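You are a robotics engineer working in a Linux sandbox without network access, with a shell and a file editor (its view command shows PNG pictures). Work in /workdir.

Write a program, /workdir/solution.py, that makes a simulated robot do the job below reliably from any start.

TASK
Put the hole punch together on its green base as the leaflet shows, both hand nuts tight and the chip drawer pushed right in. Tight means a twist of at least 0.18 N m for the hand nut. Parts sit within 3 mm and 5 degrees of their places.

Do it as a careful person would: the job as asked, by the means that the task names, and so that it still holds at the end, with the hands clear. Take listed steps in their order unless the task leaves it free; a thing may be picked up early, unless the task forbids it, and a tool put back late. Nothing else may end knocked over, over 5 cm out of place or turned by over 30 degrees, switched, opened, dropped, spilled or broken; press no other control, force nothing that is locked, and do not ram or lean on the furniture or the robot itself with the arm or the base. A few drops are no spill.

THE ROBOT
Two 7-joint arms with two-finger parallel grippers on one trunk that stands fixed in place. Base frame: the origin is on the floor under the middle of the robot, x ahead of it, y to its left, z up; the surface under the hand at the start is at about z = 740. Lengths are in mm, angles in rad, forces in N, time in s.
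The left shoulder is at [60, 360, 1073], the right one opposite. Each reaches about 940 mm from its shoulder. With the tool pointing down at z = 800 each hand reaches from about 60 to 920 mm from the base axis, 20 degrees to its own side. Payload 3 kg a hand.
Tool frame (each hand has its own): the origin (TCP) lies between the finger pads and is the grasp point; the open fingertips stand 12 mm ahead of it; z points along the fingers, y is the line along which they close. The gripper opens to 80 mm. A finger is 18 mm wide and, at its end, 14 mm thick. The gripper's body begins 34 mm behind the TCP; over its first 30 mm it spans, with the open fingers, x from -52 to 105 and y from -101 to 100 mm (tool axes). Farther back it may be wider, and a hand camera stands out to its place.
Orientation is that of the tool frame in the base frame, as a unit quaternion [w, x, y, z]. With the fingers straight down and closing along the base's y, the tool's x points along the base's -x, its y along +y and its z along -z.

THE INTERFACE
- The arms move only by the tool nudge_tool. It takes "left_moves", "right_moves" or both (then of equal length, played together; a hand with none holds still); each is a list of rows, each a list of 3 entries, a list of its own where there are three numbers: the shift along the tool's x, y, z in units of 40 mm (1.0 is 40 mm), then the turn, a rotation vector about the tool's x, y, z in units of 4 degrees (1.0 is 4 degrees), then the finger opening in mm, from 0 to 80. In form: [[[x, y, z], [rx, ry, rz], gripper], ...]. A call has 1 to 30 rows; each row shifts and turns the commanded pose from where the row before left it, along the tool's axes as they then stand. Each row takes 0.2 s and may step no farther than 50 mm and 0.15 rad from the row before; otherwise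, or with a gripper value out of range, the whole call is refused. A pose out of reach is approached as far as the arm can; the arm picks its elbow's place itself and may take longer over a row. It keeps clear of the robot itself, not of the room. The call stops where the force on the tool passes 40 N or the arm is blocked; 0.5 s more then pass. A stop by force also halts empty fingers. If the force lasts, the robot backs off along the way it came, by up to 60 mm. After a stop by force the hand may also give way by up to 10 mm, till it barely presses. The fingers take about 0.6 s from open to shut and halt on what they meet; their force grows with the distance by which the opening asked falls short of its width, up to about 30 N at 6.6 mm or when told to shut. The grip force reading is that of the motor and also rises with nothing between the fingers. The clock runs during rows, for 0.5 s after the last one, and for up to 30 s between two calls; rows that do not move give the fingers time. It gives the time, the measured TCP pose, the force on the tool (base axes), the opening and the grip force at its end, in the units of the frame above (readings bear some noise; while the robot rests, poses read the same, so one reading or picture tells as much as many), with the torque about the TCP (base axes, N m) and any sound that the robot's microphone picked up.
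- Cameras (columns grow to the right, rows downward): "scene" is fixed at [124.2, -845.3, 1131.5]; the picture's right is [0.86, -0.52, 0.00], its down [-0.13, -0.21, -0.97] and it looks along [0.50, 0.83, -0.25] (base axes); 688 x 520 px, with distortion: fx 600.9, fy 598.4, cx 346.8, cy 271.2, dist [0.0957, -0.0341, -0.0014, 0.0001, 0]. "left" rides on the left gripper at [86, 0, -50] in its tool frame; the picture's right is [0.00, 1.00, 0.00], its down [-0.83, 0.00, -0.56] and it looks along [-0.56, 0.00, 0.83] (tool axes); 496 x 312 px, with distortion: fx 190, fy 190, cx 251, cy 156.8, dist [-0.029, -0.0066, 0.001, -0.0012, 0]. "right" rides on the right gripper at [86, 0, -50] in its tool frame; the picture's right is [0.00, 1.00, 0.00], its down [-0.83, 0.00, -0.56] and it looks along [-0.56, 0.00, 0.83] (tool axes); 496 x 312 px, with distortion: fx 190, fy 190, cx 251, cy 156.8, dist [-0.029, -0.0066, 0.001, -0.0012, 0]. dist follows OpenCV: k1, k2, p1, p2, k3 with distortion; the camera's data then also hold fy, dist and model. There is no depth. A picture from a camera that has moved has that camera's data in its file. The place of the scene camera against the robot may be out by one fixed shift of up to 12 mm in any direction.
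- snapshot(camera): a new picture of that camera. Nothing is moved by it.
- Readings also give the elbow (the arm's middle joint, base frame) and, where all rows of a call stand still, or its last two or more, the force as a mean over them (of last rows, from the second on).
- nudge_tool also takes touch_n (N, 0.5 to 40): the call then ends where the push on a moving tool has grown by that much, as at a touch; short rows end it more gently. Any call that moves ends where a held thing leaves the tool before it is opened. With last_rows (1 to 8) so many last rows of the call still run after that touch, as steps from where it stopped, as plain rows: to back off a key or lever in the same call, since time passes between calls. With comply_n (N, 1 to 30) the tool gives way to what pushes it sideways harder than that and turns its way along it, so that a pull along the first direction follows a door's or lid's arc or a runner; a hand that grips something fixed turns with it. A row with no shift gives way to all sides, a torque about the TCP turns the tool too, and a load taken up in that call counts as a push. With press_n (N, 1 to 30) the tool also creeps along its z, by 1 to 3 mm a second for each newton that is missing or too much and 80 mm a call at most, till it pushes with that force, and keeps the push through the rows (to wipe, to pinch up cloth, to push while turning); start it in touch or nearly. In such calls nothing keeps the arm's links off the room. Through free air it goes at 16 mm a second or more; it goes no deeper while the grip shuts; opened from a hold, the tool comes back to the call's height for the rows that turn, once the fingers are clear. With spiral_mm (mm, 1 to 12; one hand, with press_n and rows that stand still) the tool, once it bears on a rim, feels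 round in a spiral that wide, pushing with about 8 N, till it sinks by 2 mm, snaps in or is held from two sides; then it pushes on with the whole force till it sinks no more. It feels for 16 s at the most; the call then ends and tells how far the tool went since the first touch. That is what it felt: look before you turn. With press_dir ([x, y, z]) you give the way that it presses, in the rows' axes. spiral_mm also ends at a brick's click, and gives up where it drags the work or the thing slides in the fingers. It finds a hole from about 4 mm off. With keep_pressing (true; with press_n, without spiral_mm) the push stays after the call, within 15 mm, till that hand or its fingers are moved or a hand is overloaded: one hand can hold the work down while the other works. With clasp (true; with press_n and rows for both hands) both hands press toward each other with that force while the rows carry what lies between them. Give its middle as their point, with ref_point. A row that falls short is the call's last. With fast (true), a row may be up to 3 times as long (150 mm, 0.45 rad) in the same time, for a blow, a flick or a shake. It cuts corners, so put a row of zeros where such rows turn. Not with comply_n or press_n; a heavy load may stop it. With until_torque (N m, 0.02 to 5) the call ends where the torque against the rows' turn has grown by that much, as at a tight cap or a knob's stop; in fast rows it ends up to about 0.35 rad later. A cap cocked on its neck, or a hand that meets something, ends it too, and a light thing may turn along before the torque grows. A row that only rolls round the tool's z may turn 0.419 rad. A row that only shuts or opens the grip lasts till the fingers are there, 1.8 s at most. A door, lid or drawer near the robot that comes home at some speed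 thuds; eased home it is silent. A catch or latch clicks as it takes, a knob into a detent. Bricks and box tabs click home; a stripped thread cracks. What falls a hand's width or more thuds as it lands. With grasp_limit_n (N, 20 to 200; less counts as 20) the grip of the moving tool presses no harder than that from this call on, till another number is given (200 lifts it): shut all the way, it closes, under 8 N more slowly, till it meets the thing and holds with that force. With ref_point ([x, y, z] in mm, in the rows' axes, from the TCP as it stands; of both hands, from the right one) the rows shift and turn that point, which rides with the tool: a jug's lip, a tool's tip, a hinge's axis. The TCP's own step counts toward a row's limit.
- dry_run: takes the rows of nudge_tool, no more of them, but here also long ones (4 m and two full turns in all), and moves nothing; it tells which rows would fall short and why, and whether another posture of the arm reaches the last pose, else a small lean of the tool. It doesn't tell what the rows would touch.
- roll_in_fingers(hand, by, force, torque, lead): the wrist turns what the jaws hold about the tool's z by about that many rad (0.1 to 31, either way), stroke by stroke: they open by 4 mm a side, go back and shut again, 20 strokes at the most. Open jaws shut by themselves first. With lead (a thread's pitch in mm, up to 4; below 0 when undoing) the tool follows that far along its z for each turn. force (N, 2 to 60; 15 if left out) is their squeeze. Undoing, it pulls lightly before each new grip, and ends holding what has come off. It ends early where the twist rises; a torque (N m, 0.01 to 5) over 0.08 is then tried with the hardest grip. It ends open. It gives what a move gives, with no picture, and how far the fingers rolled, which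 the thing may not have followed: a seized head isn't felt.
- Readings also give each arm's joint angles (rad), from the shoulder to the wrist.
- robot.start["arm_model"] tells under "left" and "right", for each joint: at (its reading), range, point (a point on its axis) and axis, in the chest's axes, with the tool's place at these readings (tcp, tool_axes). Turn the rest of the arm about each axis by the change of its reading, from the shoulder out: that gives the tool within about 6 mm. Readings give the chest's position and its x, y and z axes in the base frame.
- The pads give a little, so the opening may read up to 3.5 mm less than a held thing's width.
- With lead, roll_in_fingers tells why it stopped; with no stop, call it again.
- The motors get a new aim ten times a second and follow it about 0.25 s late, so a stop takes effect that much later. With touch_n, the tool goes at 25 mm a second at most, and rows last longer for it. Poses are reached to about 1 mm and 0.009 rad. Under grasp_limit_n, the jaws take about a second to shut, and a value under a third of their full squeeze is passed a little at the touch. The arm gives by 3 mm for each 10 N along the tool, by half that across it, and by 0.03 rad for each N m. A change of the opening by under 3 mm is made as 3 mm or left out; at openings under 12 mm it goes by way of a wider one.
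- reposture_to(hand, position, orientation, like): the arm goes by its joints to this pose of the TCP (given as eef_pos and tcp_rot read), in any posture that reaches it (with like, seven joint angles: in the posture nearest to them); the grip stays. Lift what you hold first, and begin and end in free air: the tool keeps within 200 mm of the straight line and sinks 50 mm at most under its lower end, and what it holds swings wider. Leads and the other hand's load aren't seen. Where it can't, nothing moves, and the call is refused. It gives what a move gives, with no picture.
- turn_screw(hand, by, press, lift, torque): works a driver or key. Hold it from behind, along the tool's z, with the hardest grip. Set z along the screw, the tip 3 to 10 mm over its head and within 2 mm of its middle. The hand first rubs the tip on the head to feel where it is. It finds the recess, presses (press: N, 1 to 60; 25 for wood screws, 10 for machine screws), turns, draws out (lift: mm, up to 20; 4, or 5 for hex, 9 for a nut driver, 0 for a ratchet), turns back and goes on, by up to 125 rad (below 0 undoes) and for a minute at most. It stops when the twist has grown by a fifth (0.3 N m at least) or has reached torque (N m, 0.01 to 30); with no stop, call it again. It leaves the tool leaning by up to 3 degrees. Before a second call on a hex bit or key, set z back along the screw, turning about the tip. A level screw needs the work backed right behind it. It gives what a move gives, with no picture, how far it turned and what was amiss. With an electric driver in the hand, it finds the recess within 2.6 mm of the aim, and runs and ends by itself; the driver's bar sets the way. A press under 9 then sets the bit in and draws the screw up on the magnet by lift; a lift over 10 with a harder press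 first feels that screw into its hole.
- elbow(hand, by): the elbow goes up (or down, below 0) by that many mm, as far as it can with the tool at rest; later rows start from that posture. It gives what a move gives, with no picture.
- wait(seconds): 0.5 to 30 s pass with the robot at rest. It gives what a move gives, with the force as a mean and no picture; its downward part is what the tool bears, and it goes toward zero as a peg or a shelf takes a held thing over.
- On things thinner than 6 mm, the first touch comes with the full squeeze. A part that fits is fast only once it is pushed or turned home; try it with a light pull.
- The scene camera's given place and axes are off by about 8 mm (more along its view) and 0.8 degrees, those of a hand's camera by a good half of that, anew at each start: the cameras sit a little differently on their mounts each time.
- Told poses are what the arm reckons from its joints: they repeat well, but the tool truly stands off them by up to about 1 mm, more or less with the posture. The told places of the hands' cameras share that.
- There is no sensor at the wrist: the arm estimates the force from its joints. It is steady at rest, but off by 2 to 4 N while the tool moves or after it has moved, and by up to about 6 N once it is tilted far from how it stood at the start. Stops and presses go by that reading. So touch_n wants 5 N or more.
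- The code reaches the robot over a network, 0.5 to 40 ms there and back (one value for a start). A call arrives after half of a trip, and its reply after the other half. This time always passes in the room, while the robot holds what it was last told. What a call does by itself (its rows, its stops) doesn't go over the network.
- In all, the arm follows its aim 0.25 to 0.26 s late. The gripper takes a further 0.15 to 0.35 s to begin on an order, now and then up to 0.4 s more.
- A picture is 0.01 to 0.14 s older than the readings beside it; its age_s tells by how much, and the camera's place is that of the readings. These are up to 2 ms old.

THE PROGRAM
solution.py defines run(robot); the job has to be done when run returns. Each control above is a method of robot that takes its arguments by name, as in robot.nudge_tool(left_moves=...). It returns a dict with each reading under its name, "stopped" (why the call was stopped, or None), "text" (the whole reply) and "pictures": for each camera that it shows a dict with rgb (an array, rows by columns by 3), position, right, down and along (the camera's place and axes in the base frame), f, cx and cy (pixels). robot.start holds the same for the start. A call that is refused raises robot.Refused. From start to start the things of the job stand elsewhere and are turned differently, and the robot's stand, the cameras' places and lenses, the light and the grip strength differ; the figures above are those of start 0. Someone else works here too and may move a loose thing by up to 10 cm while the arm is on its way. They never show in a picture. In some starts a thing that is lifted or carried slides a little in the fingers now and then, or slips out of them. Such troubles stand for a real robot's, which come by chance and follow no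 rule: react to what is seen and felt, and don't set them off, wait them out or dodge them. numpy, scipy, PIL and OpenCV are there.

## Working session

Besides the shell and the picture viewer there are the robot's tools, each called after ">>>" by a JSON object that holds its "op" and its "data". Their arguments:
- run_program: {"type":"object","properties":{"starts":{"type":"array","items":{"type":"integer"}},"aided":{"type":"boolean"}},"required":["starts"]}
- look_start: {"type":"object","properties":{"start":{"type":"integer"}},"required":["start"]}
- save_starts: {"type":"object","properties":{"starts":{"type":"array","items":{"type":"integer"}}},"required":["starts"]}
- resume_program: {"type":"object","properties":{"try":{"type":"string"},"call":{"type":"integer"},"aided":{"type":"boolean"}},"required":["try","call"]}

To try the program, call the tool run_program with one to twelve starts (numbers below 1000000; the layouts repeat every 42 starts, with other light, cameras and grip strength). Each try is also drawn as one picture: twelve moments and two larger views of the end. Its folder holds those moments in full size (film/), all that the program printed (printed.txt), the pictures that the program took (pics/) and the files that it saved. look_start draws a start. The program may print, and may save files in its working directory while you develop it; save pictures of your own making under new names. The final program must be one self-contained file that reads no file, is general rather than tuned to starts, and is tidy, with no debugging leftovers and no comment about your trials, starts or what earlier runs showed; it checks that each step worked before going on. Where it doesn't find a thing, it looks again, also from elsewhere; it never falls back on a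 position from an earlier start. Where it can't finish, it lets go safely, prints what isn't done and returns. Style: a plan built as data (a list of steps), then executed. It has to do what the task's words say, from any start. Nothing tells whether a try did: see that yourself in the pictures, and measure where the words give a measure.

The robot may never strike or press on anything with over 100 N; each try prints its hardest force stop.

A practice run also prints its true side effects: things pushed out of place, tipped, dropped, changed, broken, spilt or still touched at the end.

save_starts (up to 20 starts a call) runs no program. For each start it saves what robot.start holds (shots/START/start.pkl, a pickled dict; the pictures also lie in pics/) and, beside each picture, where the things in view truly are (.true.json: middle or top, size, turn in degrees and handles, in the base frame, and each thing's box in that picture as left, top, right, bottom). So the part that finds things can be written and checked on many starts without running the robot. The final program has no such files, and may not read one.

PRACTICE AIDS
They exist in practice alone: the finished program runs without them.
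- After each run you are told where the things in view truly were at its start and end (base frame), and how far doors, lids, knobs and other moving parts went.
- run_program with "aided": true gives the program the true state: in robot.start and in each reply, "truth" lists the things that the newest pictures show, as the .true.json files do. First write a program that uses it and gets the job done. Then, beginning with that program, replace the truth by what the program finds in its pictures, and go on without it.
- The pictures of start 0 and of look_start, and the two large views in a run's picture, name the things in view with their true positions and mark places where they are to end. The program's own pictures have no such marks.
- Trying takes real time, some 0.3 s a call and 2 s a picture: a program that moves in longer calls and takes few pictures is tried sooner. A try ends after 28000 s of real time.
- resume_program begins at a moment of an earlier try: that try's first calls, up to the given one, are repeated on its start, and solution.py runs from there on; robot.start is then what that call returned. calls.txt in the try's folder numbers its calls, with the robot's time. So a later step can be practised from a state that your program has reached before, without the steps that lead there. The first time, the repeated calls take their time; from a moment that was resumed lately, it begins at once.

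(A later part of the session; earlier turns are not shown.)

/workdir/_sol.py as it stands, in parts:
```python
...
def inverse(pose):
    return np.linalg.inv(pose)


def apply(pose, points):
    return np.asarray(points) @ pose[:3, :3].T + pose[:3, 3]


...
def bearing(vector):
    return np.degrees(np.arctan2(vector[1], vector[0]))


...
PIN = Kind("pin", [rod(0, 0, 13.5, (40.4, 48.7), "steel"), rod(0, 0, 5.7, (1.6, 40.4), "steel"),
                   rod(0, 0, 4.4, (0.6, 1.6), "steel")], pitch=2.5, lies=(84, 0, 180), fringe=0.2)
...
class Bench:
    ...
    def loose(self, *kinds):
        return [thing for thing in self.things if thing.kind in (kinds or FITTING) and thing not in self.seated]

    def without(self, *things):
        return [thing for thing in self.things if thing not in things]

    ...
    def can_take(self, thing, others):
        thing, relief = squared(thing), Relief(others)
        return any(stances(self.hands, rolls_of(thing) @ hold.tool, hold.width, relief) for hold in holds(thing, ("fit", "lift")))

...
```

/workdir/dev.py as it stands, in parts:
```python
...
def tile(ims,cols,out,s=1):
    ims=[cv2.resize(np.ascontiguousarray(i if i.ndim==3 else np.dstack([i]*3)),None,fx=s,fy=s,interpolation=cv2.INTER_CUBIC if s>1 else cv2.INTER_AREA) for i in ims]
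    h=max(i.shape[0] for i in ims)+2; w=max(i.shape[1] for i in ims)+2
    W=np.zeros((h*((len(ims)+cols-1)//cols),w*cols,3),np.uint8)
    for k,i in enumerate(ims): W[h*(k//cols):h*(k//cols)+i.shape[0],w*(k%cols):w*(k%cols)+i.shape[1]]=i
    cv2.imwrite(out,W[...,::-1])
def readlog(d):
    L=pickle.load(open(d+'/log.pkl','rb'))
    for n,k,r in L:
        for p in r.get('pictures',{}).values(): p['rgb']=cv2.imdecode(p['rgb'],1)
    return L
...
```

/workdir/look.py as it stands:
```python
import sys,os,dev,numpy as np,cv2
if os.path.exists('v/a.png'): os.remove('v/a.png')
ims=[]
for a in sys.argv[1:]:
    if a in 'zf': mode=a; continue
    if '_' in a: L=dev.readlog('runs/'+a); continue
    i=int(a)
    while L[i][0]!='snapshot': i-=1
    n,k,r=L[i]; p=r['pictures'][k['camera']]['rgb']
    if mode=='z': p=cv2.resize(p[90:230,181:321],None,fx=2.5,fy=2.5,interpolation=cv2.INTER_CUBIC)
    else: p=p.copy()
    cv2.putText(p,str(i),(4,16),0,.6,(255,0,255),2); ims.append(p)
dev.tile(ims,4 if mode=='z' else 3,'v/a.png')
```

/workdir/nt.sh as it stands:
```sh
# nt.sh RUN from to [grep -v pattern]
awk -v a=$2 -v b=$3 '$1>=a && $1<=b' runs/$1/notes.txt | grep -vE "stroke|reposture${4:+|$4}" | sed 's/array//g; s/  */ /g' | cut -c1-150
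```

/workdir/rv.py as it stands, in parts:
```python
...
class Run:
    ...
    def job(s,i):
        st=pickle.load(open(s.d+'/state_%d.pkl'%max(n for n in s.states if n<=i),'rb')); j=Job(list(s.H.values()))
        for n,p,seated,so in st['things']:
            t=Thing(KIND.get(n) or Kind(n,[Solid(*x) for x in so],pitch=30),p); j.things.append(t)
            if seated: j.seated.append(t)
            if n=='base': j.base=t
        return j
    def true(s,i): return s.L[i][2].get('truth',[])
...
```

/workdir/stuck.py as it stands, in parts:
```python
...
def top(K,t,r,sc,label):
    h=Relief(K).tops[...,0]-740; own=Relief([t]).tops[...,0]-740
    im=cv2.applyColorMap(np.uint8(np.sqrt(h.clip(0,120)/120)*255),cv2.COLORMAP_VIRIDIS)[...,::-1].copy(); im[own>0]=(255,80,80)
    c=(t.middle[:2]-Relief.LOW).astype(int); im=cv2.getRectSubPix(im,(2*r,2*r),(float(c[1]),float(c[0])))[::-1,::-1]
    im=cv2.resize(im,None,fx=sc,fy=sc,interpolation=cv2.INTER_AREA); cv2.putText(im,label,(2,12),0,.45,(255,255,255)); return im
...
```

```bash
cd /workdir && for r in 031_start27 031_start41; do echo == $r; grep -nE "found pin|LOST|MOVE pin|no longer|UNFIN|width|at grip" runs/$r/notes.txt | grep -A3 -E "pin|LOST|UNFIN" | sed 's/array//g; s/  */ /g' | cut -c1-200 | tail -32; done; cat pl.py stuck.py; cat rv.py
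```

```text
== 031_start27
12:34 found pin 4 (0, 8) (([387., 50., 745.]), 0.39) (([529., 161., 745.]), 0.26) (([445., 120., 745.]), 0.29) (([ 707., -170., 745.]), 0.22)
16:38 at grip [-0.3 -0.8 0.1] 
17:39 width 43.9 [1.2 1.1 1.4]
33:58 at grip [ 0.6 0.8 -0.4] 
--
61:85 MOVE pin fit right [ 706.9 -169.8 745.3] -> [425.7 -63. 742.7] w 14 26.0 26.0 cost 0 0 0
63:91 at grip [-0.8 0.2 -0.1] 
64:92 width 12.7 [2.5 1. 1.9]
67:98 MOVE pin lift left [407.1 -74. 739.9] -> [391.7 -29. 742.7] w 9 21.0 21.0 cost 3 0 0
78:113 at grip [0.1 0.8 0.5] 
79:114 width 43.8 [ 1.3 -0.3 1. ]
85:126 at grip [-0.5 -0.3 0.2] 
--
258:370 MOVE pin fit right [386.9 49.9 745.3] -> [569.5 83.7 779. ] w 14 26.0 26.0 cost 1 1 0
261:377 at grip [ 0.5 -0.1 0.3] 
262:378 width 12.7 [-1.1 1.3 0.6]
274:389 MOVE pin fit right [444.7 120.4 745.2] -> [569.6 115.7 779. ] w 14 26.0 26.0 cost 1 1 0
277:395 at grip [-0.6 0.5 -0.3] 
278:396 width 12.7 [-0.2 -1.3 1.2]
290:407 MOVE pin fit left [404.9 -76.3 745.3] -> [569.6 147.7 779. ] w 14 26.0 26.0 cost 0 1 0
292:412 at grip [ 0.5 -0.2 0.2] 
293:413 width 12.7 [0.3 0.9 1.8]
314:436 MOVE pin fit left [451.6 -2.1 745.3] -> [569.6 147.7 779. ] w 14 26.0 26.0 cost 0 0 1
316:440 at grip [-0.3 -0.8 0.4] 
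317:441 width 12.7 [0.6 0. 0.7]
329:452 UNFINISHED a pin lies where it can't be taken
== 031_start41
117:149 at grip [ 0. -0.1 0.5] 
--
504:608 MOVE pin fit right [ 755.4 -400.7 749.7] -> [670. 115.3 779. ] w 14 26.0 26.0 cost 0 0 0
507:613 at grip [ 0.4 0.1 -0.7] 
508:614 width 12.4 [-0.7 -1. 1.9]
525:634 MOVE pin fit right [478.6 -0.3 745.3] -> [669.9 83.3 779. ] w 14 26.0 26.0 cost 1 0 0
528:639 at grip [-0.2 0.5 0.1] 
529:640 width 12.8 [-2.1 -1.5 3.5]
547:659 MOVE pin fit left [530.4 52.2 745.3] -> [669.9 83.3 779. ] w 14 26.0 26.0 cost 1 0 1
549:663 at grip [0.1 0.1 0.4] 
550:664 width 12.6 [-0.7 -1.8 0.1]
552:667 LOST pin [ 510. 137. 1013.1] 0.0 stopped (left hand): the held thing left the tool; the commanded pose is now the
560:674 found pin 1 (0, 8) (([595., 190., 745.]), 0.35)
561:674 MOVE pin fit right [432.5 -47.1 745.3] -> [670. 115.3 779. ] w 14 26.0 26.0 cost 1 0 0
563:679 at grip [-0.3 0.2 0.1] 
564:680 width 12.6 [-1.9 0.4 3.5]
566:682 LOST pin [466.9 -42.8 875.2] 0.0 stopped in row 6 (right hand): the held thing left the tool; the commanded pose 
575:687 found pin 1 (0, 8) (([480., -69., 745.]), 0.45)
576:687 MOVE pin fit right [480. -68.6 745.3] -> [670. 115.3 779. ] w 14 26.0 26.0 cost 1 0 0
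578:691 at grip [-0.3 0.3 1. ] 
579:692 width 12.8 [-2.5 -1.1 2.4]
591:702 MOVE pin fit left [484.6 -0.8 745.3] -> [669.9 83.3 779. ] w 14 26.0 26.0 cost 1 0 0
593:707 at grip [1. 0.1 0.1] 
594:708 width 12.6 [-3.1 -2.6 1.3]
607:720 MOVE pin fit left [594.6 190. 745.3] -> [670. 147.3 779. ] w 14 26.0 26.0 cost 0 0 0
609:724 at grip [-0.3 -0.5 -0.2] 
610:725 width 12.8 [-0.2 0. 0.7]
624:740 at grip [-0.1 0. -0.3] 
--
628:748 MOVE pin lift left [735.5 150.9 745.3] -> [505.4 74.5 742.7] w 9 21.0 21.0 cost 5 1 0
630:751 no longer clear
631:751 UNFINISHED a pin lies where it can't be taken
from vis import *
globals().update({k:v for k,v in S.__dict__.items() if k[0]!='_'})
def one(s):
    L=dev.readlog(glob.glob(f'runs/*_start{4200+s}')[0]); r=R(); r.start=L[0][2]; B=Bench([Hand(r,k) for k in SIDES])
    B.things=scene(s); B.base=b=B.things[0]; out=[]; t0=time.time()
    for t in B.things:
        if t.kind.name=='clutter': t.kind=Kind('tray',[box(*np.outer(np.maximum(t.kind.solids[0].half[:2]*2-i,10),[-.5,.5]),(0,h)) for i,h in ((6,8),(44,33))],pitch=30)
    def do(t,w,fits,tag=''):
        B.things.remove(t); B.things.append(Thing(t.kind,w.goal))
        if fits: B.seated.append(B.things[-1]); B.things[-1].pose=min(B.seats(FITTING[t.kind]),key=lambda x:np.linalg.norm((x-w.goal)[:2,3]))
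        if not fits or cost_of(w)>6: out.append('%s%s%s(%.0f+%.0f+%.0f)'%(tag,'' if fits else '%s%d '%(w.hold.use[0].upper(),w.hold.width),t.kind.name[:3],w.hold.cost,w.take.cost,w.give.cost))
    for step in PLAN:
        if step.action=='tighten':
            for t in [t for t in B.seated if t.kind is NUT]: B.enter_seated(t,NUT,shift(z=-7)@t.pose)
        if step.action=='make_room':
            for t in B.loose(NUT,SPRING,PIN,BAR,DRAWER):
                w=B.early_move(t)
                if w: do(t,w,False,'e')
        for tries in range(12 if step.kind else 0):
            if not B.free_seats(step) or not B.loose(step.kind): break
            m=B.next_move(step)
            if m: do(*m); continue
            t=B.loose(step.kind)[0]; B.things.remove(t)
            pickle.dump(([(k.kind.name,k.pose,k.kind.solids) for k in [t]+B.things]),open(f'v/stuck_{s}_{len(out)}.pkl','wb'))
            out.append('STUCK %s %s'%(t.kind.name,np.round(apply(inverse(b.pose),t.middle)))); B.things.append(Thing(t.kind,B.free_seats(step)[0])); B.seated.append(B.things[-1])
    print(s,'%.0fs'%(time.time()-t0),*out,sep='; ',flush=True)
if __name__=='__main__':
    from multiprocessing import Pool
    cv2.setNumThreads(1)
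    Pool(2).map(one,[int(a) for a in sys.argv[1:]] or range(42),1)
from vis import *
globals().update({k:v for k,v in S.__dict__.items() if k[0]!='_'})
def loadk(f): return [Thing(KIND.get(n) or Kind(n,so,pitch=30),p) for n,p,so in pickle.load(open(f,'rb'))]
def top(K,t,r,sc,label):
    h=Relief(K).tops[...,0]-740; own=Relief([t]).tops[...,0]-740
    im=cv2.applyColorMap(np.uint8(np.sqrt(h.clip(0,120)/120)*255),cv2.COLORMAP_VIRIDIS)[...,::-1].copy(); im[own>0]=(255,80,80)
    c=(t.middle[:2]-Relief.LOW).astype(int); im=cv2.getRectSubPix(im,(2*r,2*r),(float(c[1]),float(c[0])))[::-1,::-1]
    im=cv2.resize(im,None,fx=sc,fy=sc,interpolation=cv2.INTER_AREA); cv2.putText(im,label,(2,12),0,.45,(255,255,255)); return im
if __name__=='__main__':
    ims=[]; names=sys.argv[3:]
    for f in sorted(glob.glob('v/stuck_*'),key=lambda f:int(f.split('_')[1])):
        K=loadk(f)
        if K[0].kind.name.split()[0] in names: ims.append(top(K[1:],K[0],int(sys.argv[1]),float(sys.argv[2]),f[8:-4]))
    dev.tile(ims,1400//(ims[0].shape[1]+2),'v/a.png')
from vis import *
import re,os
globals().update({k:v for k,v in S.__dict__.items() if k[0]!='_'})
class Run:
    def __init__(s,name,cal=True):
        s.d='runs/'+name; s.L=dev.readlog(s.d); r=R(); r.start=s.L[0][2]
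        for side in SIDES:
            if side not in r.start['pictures']: r.start['pictures'][side]=next(x[2]['pictures'][x[1]['camera']] for x in s.L if x[0]=='snapshot')
        s.H={k:Hand(r,k) for k in SIDES}
        for k,c in pickle.load(open(s.d+'/cal.pkl','rb')).items(): s.H[k].offset,s.H[k].mount,s.H[k].table_tint=c
        s.states=sorted(int(f[6:-4]) for f in os.listdir(s.d) if f.startswith('state_'))
        s.notes=[(int(l.split()[0]),l) for l in open(s.d+'/notes.txt') if l[0].isdigit()]
        if int(name[:3])<=31 and cal:
            for h in s.H.values(): h.offset,h.mount=np.eye(4),h.told_mount
            s.base=calibrate(s.job(34).base,[s.view(i) for i in range(3,35) if s.L[i][0]=='snapshot'])
    def view(s,i):
        while s.L[i][0]!='snapshot': i-=1
        c=s.L[i][1]['camera']; h=s.H[c]
        h.read(next(x[2] for x in s.L[i::-1] if c+'_width' in x[2]))
        return View(s.L[i][2]['pictures'][c],h)
    def job(s,i):
        st=pickle.load(open(s.d+'/state_%d.pkl'%max(n for n in s.states if n<=i),'rb')); j=Job(list(s.H.values()))
        for n,p,seated,so in st['things']:
            t=Thing(KIND.get(n) or Kind(n,[Solid(*x) for x in so],pitch=30),p); j.things.append(t)
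            if seated: j.seated.append(t)
            if n=='base': j.base=t
        return j
    def true(s,i): return s.L[i][2].get('truth',[])
    def hovers(s,kind):
        out=[]
        for (n,l),(m,k) in zip(s.notes,s.notes[1:]):
            if 'MOVE '+kind in l:
                m=next(m for m,k in s.notes if m>n and 'refit' in k)
                p=np.array(re.search(r'\[(.*?)\]',l)[1].split(),float); j=s.job(n)
                t=min([t for t in j.things if t.kind.name==kind],key=lambda t:np.linalg.norm(t.middle-p)); out.append((m,t,j.without(t)))
        return out
    def held(s,kind):
        """(call, estimated middle, truth) at each line-up's end"""
        out=[]; cur=None
        for (n,l),(m,k) in zip(s.notes,s.notes[1:]):
            if 'MOVE' in l: cur=l
            if 'TRUE' in l and 'insert' in k and 'MOVE '+kind in cur:
                a,b=re.findall(r'\[(.*?)\]',l)[:2]; out.append((n,np.array(b.split(),float),np.array(a.split(','),float),float(l.split()[-1])))
        return out
```

```bash
cd /workdir && export OMP_NUM_THREADS=1 OPENBLAS_NUM_THREADS=1 && cat > t1.py <<'E'
from rv import *
from stuck import top
ims=[]
for name,calls,p in (('031_start27',(34,85,452),(529,161,745)),('031_start41',(34,748),(735,151,745))):
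    r=Run(name,cal=False); print(r.states)
    for c in calls:
        j=r.job(c); t=min(j.loose(PIN),key=lambda t:np.linalg.norm(t.middle-p)); 
        loc=inverse(j.base.pose)@t.pose
        print(name,c,apply(loc,PIN.middle),bearing(loc[:3,2]),t.tilt,'can take',j.can_take(t,j.without(t)))
        ims.append(top(j.without(t),t,110,1.6,'%s %d'%(name[4:],c)))
    for i in (0,30,len(r.L)-3):
        while not r.true(i): i-=1
        print([ (t['centre'],t['yaw'],t['tilt']) for t in r.true(i) if t['name']=='punch pin' and np.linalg.norm(np.array(t['centre'])-p)<30])
dev.tile(ims,3,'v/a.png')
E
python t1.py; sh nt.sh 031_start27 80 112; sh nt.sh 031_start41 730 752
```

```text
[0, 34, 52, 68, 85, 108, 121, 138, 154, 168, 305, 319, 333, 348, 366, 370, 389, 407, 436, 452]
031_start27 34 [-61.58 -51.03   5.25] -173.16168741370797 83.9966122329986 can take False
031_start27 85 [-61.58 -51.03   5.25] -173.16168741370797 83.9966122329986 can take False
031_start27 452 [-61.58 -51.03   5.25] -173.16168741370797 83.9966122329986 can take False
[([529.0, 162.0, 745.0], -172.0, 84)]
[([529.0, 162.0, 745.0], -172.0, 84)]
[([530.0, 162.0, 745.0], -172.0, 84)]
[0, 34, 48, 64, 79, 144, 161, 170, 194, 221, 248, 273, 298, 323, 338, 362, 379, 515, 529, 543, 557, 590, 604, 608, 634, 659, 674, 687, 702, 720, 736, 748, 751]
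031_start41 34 [-52.09  53.55   5.31] 7.2824579754119245 84.00263571694369 can take True
031_start41 748 [-51.69  55.45   5.29] 11.6020778877022 83.9994467488786 can take True
[]
[([733.0, 151.0, 745.0], 6.0, 84)]
[([733.0, 151.0, 745.0], 6.0, 84)]
81 in hand 0.72 [0.5 0. 0.9] [-0.1 0.1 0.1]
81 correction 0.44 [-0.4 0.4 -0.4]
81 off [-0.3 -0.3 -0.3] 0.2
81 TRUE [592.0, 178.0, 817.0] est [591.4 178.4 816.4] yaw -106.0 tilt 0
82 insert 36.6 of 35.8 [ 0.8 -1.5 -36.6] [ 0.4 0.7 -0.1] 
85 sits spacer 0.55 [590.8 177.7 776.5] [-0.8 0. -0. ] tilt 0
85 TRUE [592.0, 178.0, 776.0] est [591.6 177.7 776.5] yaw -106.0 tilt 0
85 STEP move parts away that the punch would shut in
85 MOVE pin fit right [ 706.9 -169.8 745.3] -> [425.7 -63. 742.7] w 14 26.0 26.0 cost 0 0 0
89 refit pin 0.37 [ 706.9 -170.2 745.3] [-0. -0.3 0. ] tilt 84
91 at grip [-0.8 0.2 -0.1] 
92 width 12.7 [2.5 1. 1.9]
98 refit pin 0.38 [407.1 -74. 739.9] [ 1.6 0.8 -5.5] tilt 84
98 TRUE [405.0, -76.0, 745.0] est [407.1 -74. 739.9] yaw -57.0 tilt 84
98 MOVE pin lift left [407.1 -74. 739.9] -> [391.7 -29. 742.7] w 9 21.0 21.0 cost 3 0 0
103 refit pin 0.35 [404.9 -76.2 745.3] [-2.2 -2.2 5.4] tilt 84
103 look_around [407.1 -74. 739.9]
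104 travel True [ 381.2 480.9 1076.5] [ 380. 480. 1080.]
108 refit spring 0.63 [488.2 5.9 752.9] [ 0.2 -0.3 0.1] tilt 0
108 refit pin 0.35 [386.9 49.9 745.3] [ 0.2 -0.1 0. ] tilt 84
108 refit pin 0.29 [404.9 -76.3 745.3] [-2.2 -2.4 5.4] tilt 84
108 STEP set the guide block on the spacers
108 MOVE guide block fit left [592.7 383.3 780.2] -> [ 329.4 -150.2 740. ] w 44 56.0 56.0 cost 0 0 1
111 refit guide block 0.44 [593.1 383.6 780.4] [0.4 0.3 0.2] tilt 3
730 in hand 0.19 [ 0.5 -0.5 0.5] [ 0.5 0. -0.5]
730 correction 0.47 [ 0.2 -1.1 -0.4]
730 off [2.3 0.4 0. ] 2.0
732 off [-0.1 -0.7 -0. ] 0.2
732 TRUE [670.0, 146.0, 848.0] est [670.2 146.8 847.3] yaw 71.0 tilt 0
733 insert 34.1 of 34.0 [ -0.4 0.5 -34.1] [ 0.7 -0.9 2.9] 
736 sits pin 0.38 [670.6 147.7 803.9] [0.6 0.4 0.2] tilt 1
736 TRUE [670.0, 147.0, 804.0] est [670. 147.3 803.6] yaw 81.0 tilt 0
736 MOVE press bar fit left [783.1 112.6 758.9] -> [485.6 -22. 740. ] w 35 47.0 47.0 cost 0 0 0
738 refit press bar 0.23 [782.5 113. 758.9] [-0.5 0.4 -0. ] tilt 0
740 at grip [-0.1 0. -0.3] 
741 width 34.6 [-0.9 -0.9 1.3]
748 refit press bar 0.27 [480.8 -25.6 758.9] [ 1.3 -0.3 -0.7] tilt 0
748 TRUE [481.0, -26.0, 759.0] est [480.8 -25.6 758.9] yaw 121.0 tilt 0
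748 MOVE pin lift left [735.5 150.9 745.3] -> [505.4 74.5 742.7] w 9 21.0 21.0 cost 5 1 0
751 refit pin 0.34 [733.4 151.2 745.3] [-2.1 0.3 0. ] tilt 84
751 no longer clear
751 UNFINISHED a pin lies where it can't be taken
752 END real 2491 s, in calls 1533 s
```

View /workdir/v/a.png

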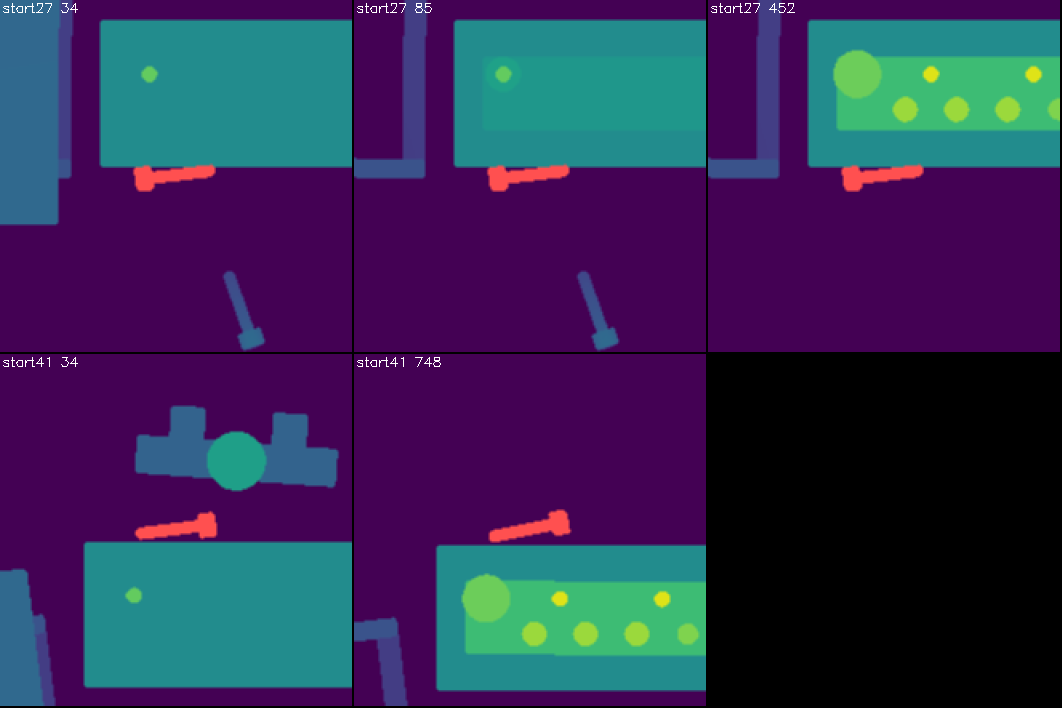

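```bash
cd /workdir && for r in 031_start5 031_start1; do echo == $r; sed -n '/STEP put a pin/,$p' runs/$r/notes.txt | grep -vE "reposture|travel|refit|correction|look_around|at grip|sits spring" | sed 's/array//g; s/  */ /g' | cut -c1-150 | head -62; done
```

```text
== 031_start5
517 STEP put a pin through each spring
517 MOVE pin fit right [ 804.3 -186. 745.3] -> [669.9 34.1 779. ] w 14 26.0 26.0 cost 1 0 0
525 width 12.8 [ 0.3 -0.6 2.8]
530 in hand 0.15 [0.4 0.6 0.3] [-0.7 -0. 0.6]
530 off [ 0. -3.3 0. ] 1.0
532 in hand 0.16 [0.2 1.6 0.2] [-1.7 -0.1 1.5]
532 off [ 0. -2. 0.1] 1.7
534 off [ 0.4 0.5 -0.1] 0.1
534 TRUE [669.0, 32.0, 849.0] est [668.1 32.7 847.8] yaw 75.0 tilt 3
535 insert 5.4 of 34.0 [ 1.6 -0.1 -5.4] [0.7 0.4 1.9] the force on the tool changed by as much as was asked; the 
536 get rid
538 LOST pin [525.5 -49.4 779.8] 0.0 stopped in row 20 (right hand): the held thing left the tool; the commanded pose
542 sits pin 0.01 [669.1 98.5 803.6] [-0.8 0.4 -0. ] tilt 1
542 sits pin 0.00 [670.7 65.7 804. ] [ 0.8 -0.4 0.4] tilt 1
542 sits pin 0.00 [670. 34.1 804. ] [0.1 0. 0.3] tilt 0
542 sits pin 0.00 [669.8 2.2 803.8] [-0. 0.1 0.1] tilt 0
542 found pin 1 (0, 8) (([503., -50., 745.]), 0.33)
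547 MOVE pin fit right [503.1 -50.3 745.3] -> [669.9 66.1 779. ] w 14 26.0 26.0 cost 1 0 0
553 width 12.8 [1. 0.2 3.1]
556 in hand 0.23 [1.3 0.8 1.5] [-1.2 -0.1 1. ]
556 off [ 0.6 -2.8 2.4] 1.5
558 in hand 0.28 [3.1 1.2 1. ] [-1. 1.3 0.8]
558 off [ 1.3 -0.3 0.9] 1.7
560 off [ 0. -0.1 -0.1] 0.1
560 TRUE [670.0, 65.0, 851.0] est [668.8 65.6 847.6] yaw 75.0 tilt 4
561 insert 8.0 of 34.0 [ 1.8 -0.5 -8. ] [ 0.2 -0.1 1.8] the force on the tool changed by as much as was asked; the 
562 get rid
568 TRUE [508.0, -50.0, 745.0] est [507.8 -50. 745.3] yaw 92.0 tilt 84
575 MOVE pin fit left [507.8 -50. 745.3] -> [669.9 34.1 779. ] w 14 26.0 26.0 cost 1 0 1
580 width 12.8 [ 0.5 -1. 1.1]
583 in hand 0.12 [-0.1 -0.7 -0.2] [ 0.5 0. -0.4]
583 off [-1.8 0.4 -2.4] 0.5
585 in hand 0.12 [ 1. -0.8 1. ] [ 0.6 0. -0.5]
585 off [0. 0. 2.1] 0.2
587 off [ 0.1 0.2 -0.1] 0.2
587 TRUE [670.0, 33.0, 848.0] est [668.5 33.7 847.4] yaw 75.0 tilt 1
588 insert 35.3 of 34.0 [ -0.9 -0.3 -35.3] [ 2. -1.8 1.7] 
591 sits pin 0.20 [669. 34.2 803.1] [-0.9 0.1 -0.5] tilt 2
591 TRUE [669.0, 34.0, 804.0] est [669.9 34.1 803.6] yaw 75.0 tilt 0
591 MOVE pin fit right [ 521.3 -260.8 745.4] -> [669.9 66.1 779. ] w 14 26.0 26.0 cost 1 0 0
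599 width 12.9 [ 0.1 -1.8 4. ]
603 in hand 0.18 [0. 1.3 0.1] [-1.1 -0.1 0.9]
603 off [ 1.2 1.4 -1.4] 1.5
605 in hand 0.19 [0.1 1.3 0.2] [-1.2 -0.1 1. ]
605 off [ 0.2 -0.1 -0.3] 0.2
605 TRUE [670.0, 68.0, 848.0] est [669.1 67.6 847.8] yaw -179.0 tilt 0
606 insert 30.7 of 34.0 [ 1.3 -0.2 -30.7] [-1.2 -0.9 8. ] 
607 feel 45.1 [ 1.2 0. -45.1] [-0.4 -2.1 4.6] it sank and bears again, or is held from two sides; the com
610 sits pin 0.45 [670.3 66. 804.1] [ 0.3 -0.1 0.5] tilt 1
610 TRUE [670.0, 66.0, 804.0] est [669.9 66.1 803.6] yaw -178.0 tilt 2
610 MOVE pin fit left [457.2 101.1 745.3] -> [670. 98.1 779. ] w 14 26.0 26.0 cost 0 0 0
616 width 12.8 [ 0.8 -2.2 2.3]
620 in hand 0.16 [1.1 0. 1. ] [ 0.2 0.1 -0.2]
620 off [-1.9 -2.6 0.2] 0.2
622 in hand 0.15 [1.5 0.1 1.4] [ 0.1 0. -0.1]
622 off [ 0.1 0.2 -0.4] 0.1
622 TRUE [669.0, 96.0, 849.0] est [669.1 96.5 848. ] yaw 14.0 tilt 1
623 insert 34.7 of 34.0 [ -0.7 -0.5 -34.7] [ 1.7 -3.1 1.2] 
626 sits pin 0.33 [669.1 98.5 804.1] [-0.8 0.4 0.5] tilt 1
626 TRUE [669.0, 97.0, 804.0] est [670. 98.1 803.6] yaw 19.0 tilt 0
626 MOVE pin fit left [ 454.2 -122.5 745.3] -> [669.8 2.1 779. ] w 14 26.0 26.0 cost 1 2 2
633 width 12.8 [-0.2 -3.6 1.9]
== 031_start1
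390 STEP put a pin through each spring
390 MOVE pin fit right [533.5 -50. 745.3] -> [670.1 115.5 779. ] w 14 26.0 26.0 cost 1 0 0
396 width 12.7 [-3.2 0.2 2. ]
401 in hand 0.23 [ 1.5 -0.8 1.4] [ 0.8 0. -0.8]
401 off [0.5 1. 2.8] 1.2
403 in hand 0.14 [-0.7 -0.5 -0.8] [ 0.5 0. -0.5]
403 off [-0.2 -0.1 -2.6] 0.6
405 off [ 0.3 0. -0.7] 0.3
405 TRUE [670.0, 116.0, 848.0] est [669.8 116.3 847.4] yaw 121.0 tilt 1
406 insert 33.0 of 34.0 [ 0. 0.3 -33. ] [-1.7 -1.1 1.9] 
409 sits pin 0.12 [670.1 115.8 803. ] [ 0. 0.3 -0.7] tilt 0
409 TRUE [670.0, 116.0, 804.0] est [670.1 115.5 803.6] yaw 126.0 tilt 0
409 MOVE pin fit left [481.7 12.8 745.2] -> [670.1 83.5 779. ] w 14 26.0 26.0 cost 1 1 0
417 width 12.7 [1.3 1.7 1.9]
422 in hand 0.18 [ 0.4 -0.3 0.4] [ 0.3 -0. -0.2]
422 off [-0.2 -1.8 -2.1] 0.1
424 in hand 0.16 [ 0.3 -0.2 0.4] [ 0.1 -0. -0.1]
424 off [ 0. 0.2 -0.2] 0.1
424 TRUE [670.0, 81.0, 847.0] est [670.1 81.7 847. ] yaw 15.0 tilt 0
425 insert 18.7 of 34.0 [ 0.6 0.3 -18.7] [ 2.3 -0.5 -0.6] the force on the tool changed by as much as was asked; the c
426 get rid
432 TRUE [504.0, 0.0, 745.0] est [503.4 -0.7 745.3] yaw 93.0 tilt 84
436 sits pin 0.32 [670.3 115.3 803.8] [ 0.2 -0.2 0.1] tilt 0
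442 found spring 1 (0, 8)
442 found spring 1 (28, 34, 57) (([671., 78., 802.]), 0.31)
442 UNFINISHED a spring lies where it can't be taken
443 END real 1883 s, in calls 932 s
```

```bash
cd /workdir && sed -n '/^633 /,$p' runs/031_start5/notes.txt | grep -vE "reposture|travel|correction|look_around|at grip" | sed 's/array//g; s/  */ /g' | cut -c1-170 | head -40; python look.py 031_start1 z 424 432 f 434 436; python - <<'E'
import dev
L=dev.readlog('/workdir/runs/031_start1')
for i in (424,425,426): print(i,L[i][0],str(L[i][1])[:300],L[i][2].get('stopped'),L[i][2].get('left_eef_pos'),L[i][2].get('left_wrist_force'),[ (t['centre'],t['tilt']) for t in L[i][2].get('truth',[]) if t['name']=='return spring'])
E
```

```text
633 width 12.8 [-0.2 -3.6 1.9]
637 in hand 0.24 [1.1 0.3 1.2] [-0.5 0. 0.4]
637 off [-1.6 -0.2 0.3] 0.5
639 in hand 0.22 [1.2 0.1 1.3] [-0.1 0. 0.1]
639 off [ 0. 0.7 -0.1] 0.4
641 off [-0.4 -0.1 -0.3] 0.1
641 TRUE [672.0, 2.0, 851.0] est [669.7 2. 847.6] yaw 135.0 tilt 1
642 insert 34.4 of 34.0 [ -1.2 -0.6 -34.4] [ 0.7 -2.4 1.7] 
645 sits pin 0.03 [670. 1.6 803.1] [ 0.2 -0.5 -0.6] tilt 0
655 refit press bar 0.24 [539.5 98.3 758.9] [-0. 0.6 -0.1] tilt 0
655 refit pin 0.04 [670.5 4.3 804.3] [0.7 2.2 0.6] tilt 1
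655 sits pin 0.04 [670.5 1.8 804.7] [ 0.7 -0.3 1. ] tilt 1
655 found pin 1 (0, 8) (([841., 14., 772.]), 0.1)
655 found pin 1 (28, 34, 57) (([680., 94., 800.]), 0.2)
655 TRUE [669.0, 97.0, 804.0] est [679.6 94. 799.9] yaw 19.0 tilt 0
655 UNFINISHED a pin lies where it can't be taken
656 END real 2413 s, in calls 1438 s
424 snapshot {'camera': 'left'} None None None [([670.0, 76.0, 802.0], 90), ([670.0, 147.0, 806.0], 0), ([670.0, 117.0, 806.0], 0), ([671.0, 52.0, 806.0], 0)]
425 nudge_tool {'left_moves': [[[0.027975, -0.000325, 0.04145], [-0.0, -0.0, 0.0], 0.0], [[0.027975, -0.000325, 0.04145], [-0.0, -0.0, 0.0], 0.0], [[0.027975, -0.000325, 0.04145], [-0.0, -0.0, 0.0], 0.0], [[0.05595, -0.000625, 0.082875], [-0.0, -0.0, 0.0], 0.0], [[0.05595, -0.000625, 0.082875], [-0.0, -0.0, 0.0],  stopped in row 8 (left hand): the force on the tool changed by as much as was asked; the commanded pose now lies on the row's line, as far along as the tool got [669.8, 91.1, 849.8] [2.3, -0.5, -0.6] [([670.0, 79.0, 802.0], 70), ([670.0, 147.0, 806.0], 0), ([670.0, 117.0, 806.0], 0), ([671.0, 52.0, 806.0], 0)]
426 nudge_tool {'left_moves': [[[-0.065475, 0.0008, -0.09659999999999999], [-0.0, -0.0, -0.0], 0.0], [[-0.065475, 0.0008, -0.09659999999999999], [0.0, 0.0, 0.0], 0.0], [[-0.065475, 0.0008, -0.09659999999999999], [0.0, 0.0, 0.0], 0.0], [[-0.065475, 0.0008, -0.09659999999999999], [0.0, 0.0, 0.0], 0.0]]} None [669.7, 91.1, 868.9] [1.0, -1.1, -2.5] [([670.0, 79.0, 802.0], 69), ([670.0, 147.0, 806.0], 0), ([670.0, 117.0, 806.0], 0), ([671.0, 52.0, 806.0], 0)]
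```

```bash
cd /workdir && python - <<'E'
import dev,numpy as np
L=dev.readlog('/workdir/runs/031_start1')
for i in range(386,426):
    n,k,r=L[i]
    side='left' if 'left' in str(k)[:30] else 'right'
    print(i,n,side,len(k.get(side+'_moves',[])),r.get(side+'_eef_pos'),r.get(side+'_width'),[ (t['centre'][1],t['tilt']) for t in r.get('truth',[]) if t['name']=='return spring'])
E
```

```text
386 reposture_to left 0 [490.7, 149.1, 1000.1] 80.0 [(84.0, 0), (147.0, 0), (117.0, 0), (52.0, 0)]
387 nudge_tool left 11 [632.8, 79.1, 889.6] 80.0 [(84.0, 0), (147.0, 0), (117.0, 0), (52.0, 0)]
388 snapshot left 0 None None [(84.0, 0), (147.0, 0), (117.0, 0), (52.0, 0)]
389 nudge_tool left 10 [633.2, 120.3, 888.4] 80.0 [(84.0, 0), (147.0, 0), (117.0, 0), (52.0, 0)]
390 snapshot left 0 None None [(84.0, 0), (147.0, 0), (117.0, 0), (52.0, 0)]
391 nudge_tool left 19 [379.8, 479.7, 1080.5] 80.0 [(84.0, 0), (147.0, 0), (117.0, 0), (52.0, 0)]
392 nudge_tool right 21 [531.7, -69.0, 799.5] 24.4 [(84.0, 0), (147.0, 0), (117.0, 0), (52.0, 0)]
393 snapshot right 0 None None [(84.0, 0), (147.0, 0), (117.0, 0), (52.0, 0)]
394 nudge_tool right 2 [531.8, -69.7, 780.5] 24.4 [(84.0, 0), (147.0, 0), (117.0, 0), (52.0, 0)]
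395 nudge_tool right 6 [532.6, -68.3, 756.8] 24.4 [(84.0, 0), (147.0, 0), (117.0, 0), (52.0, 0)]
396 nudge_tool right 1 [532.7, -68.3, 756.9] 12.7 [(84.0, 0), (147.0, 0), (117.0, 0), (52.0, 0)]
397 nudge_tool right 3 [531.7, -68.1, 798.7] 12.7 [(84.0, 0), (147.0, 0), (117.0, 0), (52.0, 0)]
398 nudge_tool right 12 [469.5, -107.7, 999.4] 12.7 [(84.0, 0), (147.0, 0), (117.0, 0), (52.0, 0)]
399 reposture_to right 0 [437.4, -63.4, 999.8] 12.7 [(84.0, 0), (147.0, 0), (117.0, 0), (52.0, 0)]
400 nudge_tool right 14 [660.9, 113.8, 868.5] 12.7 [(84.0, 0), (147.0, 0), (117.0, 0), (52.0, 0)]
401 snapshot right 0 None None [(84.0, 0), (147.0, 0), (117.0, 0), (52.0, 0)]
402 nudge_tool right 3 [662.0, 113.6, 870.5] 12.7 [(84.0, 0), (147.0, 0), (117.0, 0), (52.0, 0)]
403 snapshot right 0 None None [(84.0, 0), (147.0, 0), (117.0, 0), (52.0, 0)]
404 nudge_tool right 3 [661.4, 114.0, 868.4] 12.7 [(84.0, 0), (147.0, 0), (117.0, 0), (52.0, 0)]
405 snapshot right 0 None None [(84.0, 0), (147.0, 0), (117.0, 0), (52.0, 0)]
406 nudge_tool right 11 [661.4, 114.1, 833.9] 12.7 [(84.0, 0), (147.0, 0), (117.0, 0), (52.0, 0)]
407 nudge_tool right 1 [661.3, 114.1, 833.9] 25.8 [(76.0, 90), (147.0, 0), (117.0, 0), (52.0, 0)]
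408 nudge_tool right 3 [661.1, 114.3, 875.3] 25.8 [(76.0, 90), (147.0, 0), (117.0, 0), (52.0, 0)]
409 snapshot right 0 None None [(76.0, 90), (147.0, 0), (117.0, 0), (52.0, 0)]
410 nudge_tool right 14 [437.0, -62.0, 1000.3] 25.8 [(76.0, 90), (147.0, 0), (117.0, 0), (52.0, 0)]
411 reposture_to right 0 [508.7, -528.4, 1079.9] 25.8 [(76.0, 90), (147.0, 0), (117.0, 0), (52.0, 0)]
412 nudge_tool right 9 [381.3, -480.3, 1080.2] 25.8 [(76.0, 90), (147.0, 0), (117.0, 0), (52.0, 0)]
413 nudge_tool left 22 [477.4, -6.2, 800.2] 26.2 [(76.0, 90), (147.0, 0), (117.0, 0), (52.0, 0)]
414 snapshot left 0 None None [(76.0, 90), (147.0, 0), (117.0, 0), (52.0, 0)]
415 nudge_tool left 2 [475.7, -6.0, 780.4] 26.2 [(76.0, 90), (147.0, 0), (117.0, 0), (52.0, 0)]
416 nudge_tool left 6 [476.0, -5.8, 756.9] 26.2 [(76.0, 90), (147.0, 0), (117.0, 0), (52.0, 0)]
417 nudge_tool left 1 [476.0, -5.7, 756.8] 12.7 [(76.0, 90), (147.0, 0), (117.0, 0), (52.0, 0)]
418 nudge_tool left 3 [476.0, -5.2, 799.1] 12.7 [(76.0, 90), (147.0, 0), (117.0, 0), (52.0, 0)]
419 nudge_tool left 12 [419.4, 43.7, 1000.5] 12.7 [(76.0, 90), (147.0, 0), (117.0, 0), (52.0, 0)]
420 reposture_to left 0 [499.8, 167.3, 999.5] 12.7 [(76.0, 90), (147.0, 0), (117.0, 0), (52.0, 0)]
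421 nudge_tool left 12 [670.3, 93.1, 869.8] 12.7 [(76.0, 90), (147.0, 0), (117.0, 0), (52.0, 0)]
422 snapshot left 0 None None [(76.0, 90), (147.0, 0), (117.0, 0), (52.0, 0)]
423 nudge_tool left 3 [669.8, 91.1, 868.1] 12.7 [(76.0, 90), (147.0, 0), (117.0, 0), (52.0, 0)]
424 snapshot left 0 None None [(76.0, 90), (147.0, 0), (117.0, 0), (52.0, 0)]
425 nudge_tool left 11 [669.8, 91.1, 849.8] 12.7 [(79.0, 70), (147.0, 0), (117.0, 0), (52.0, 0)]
```

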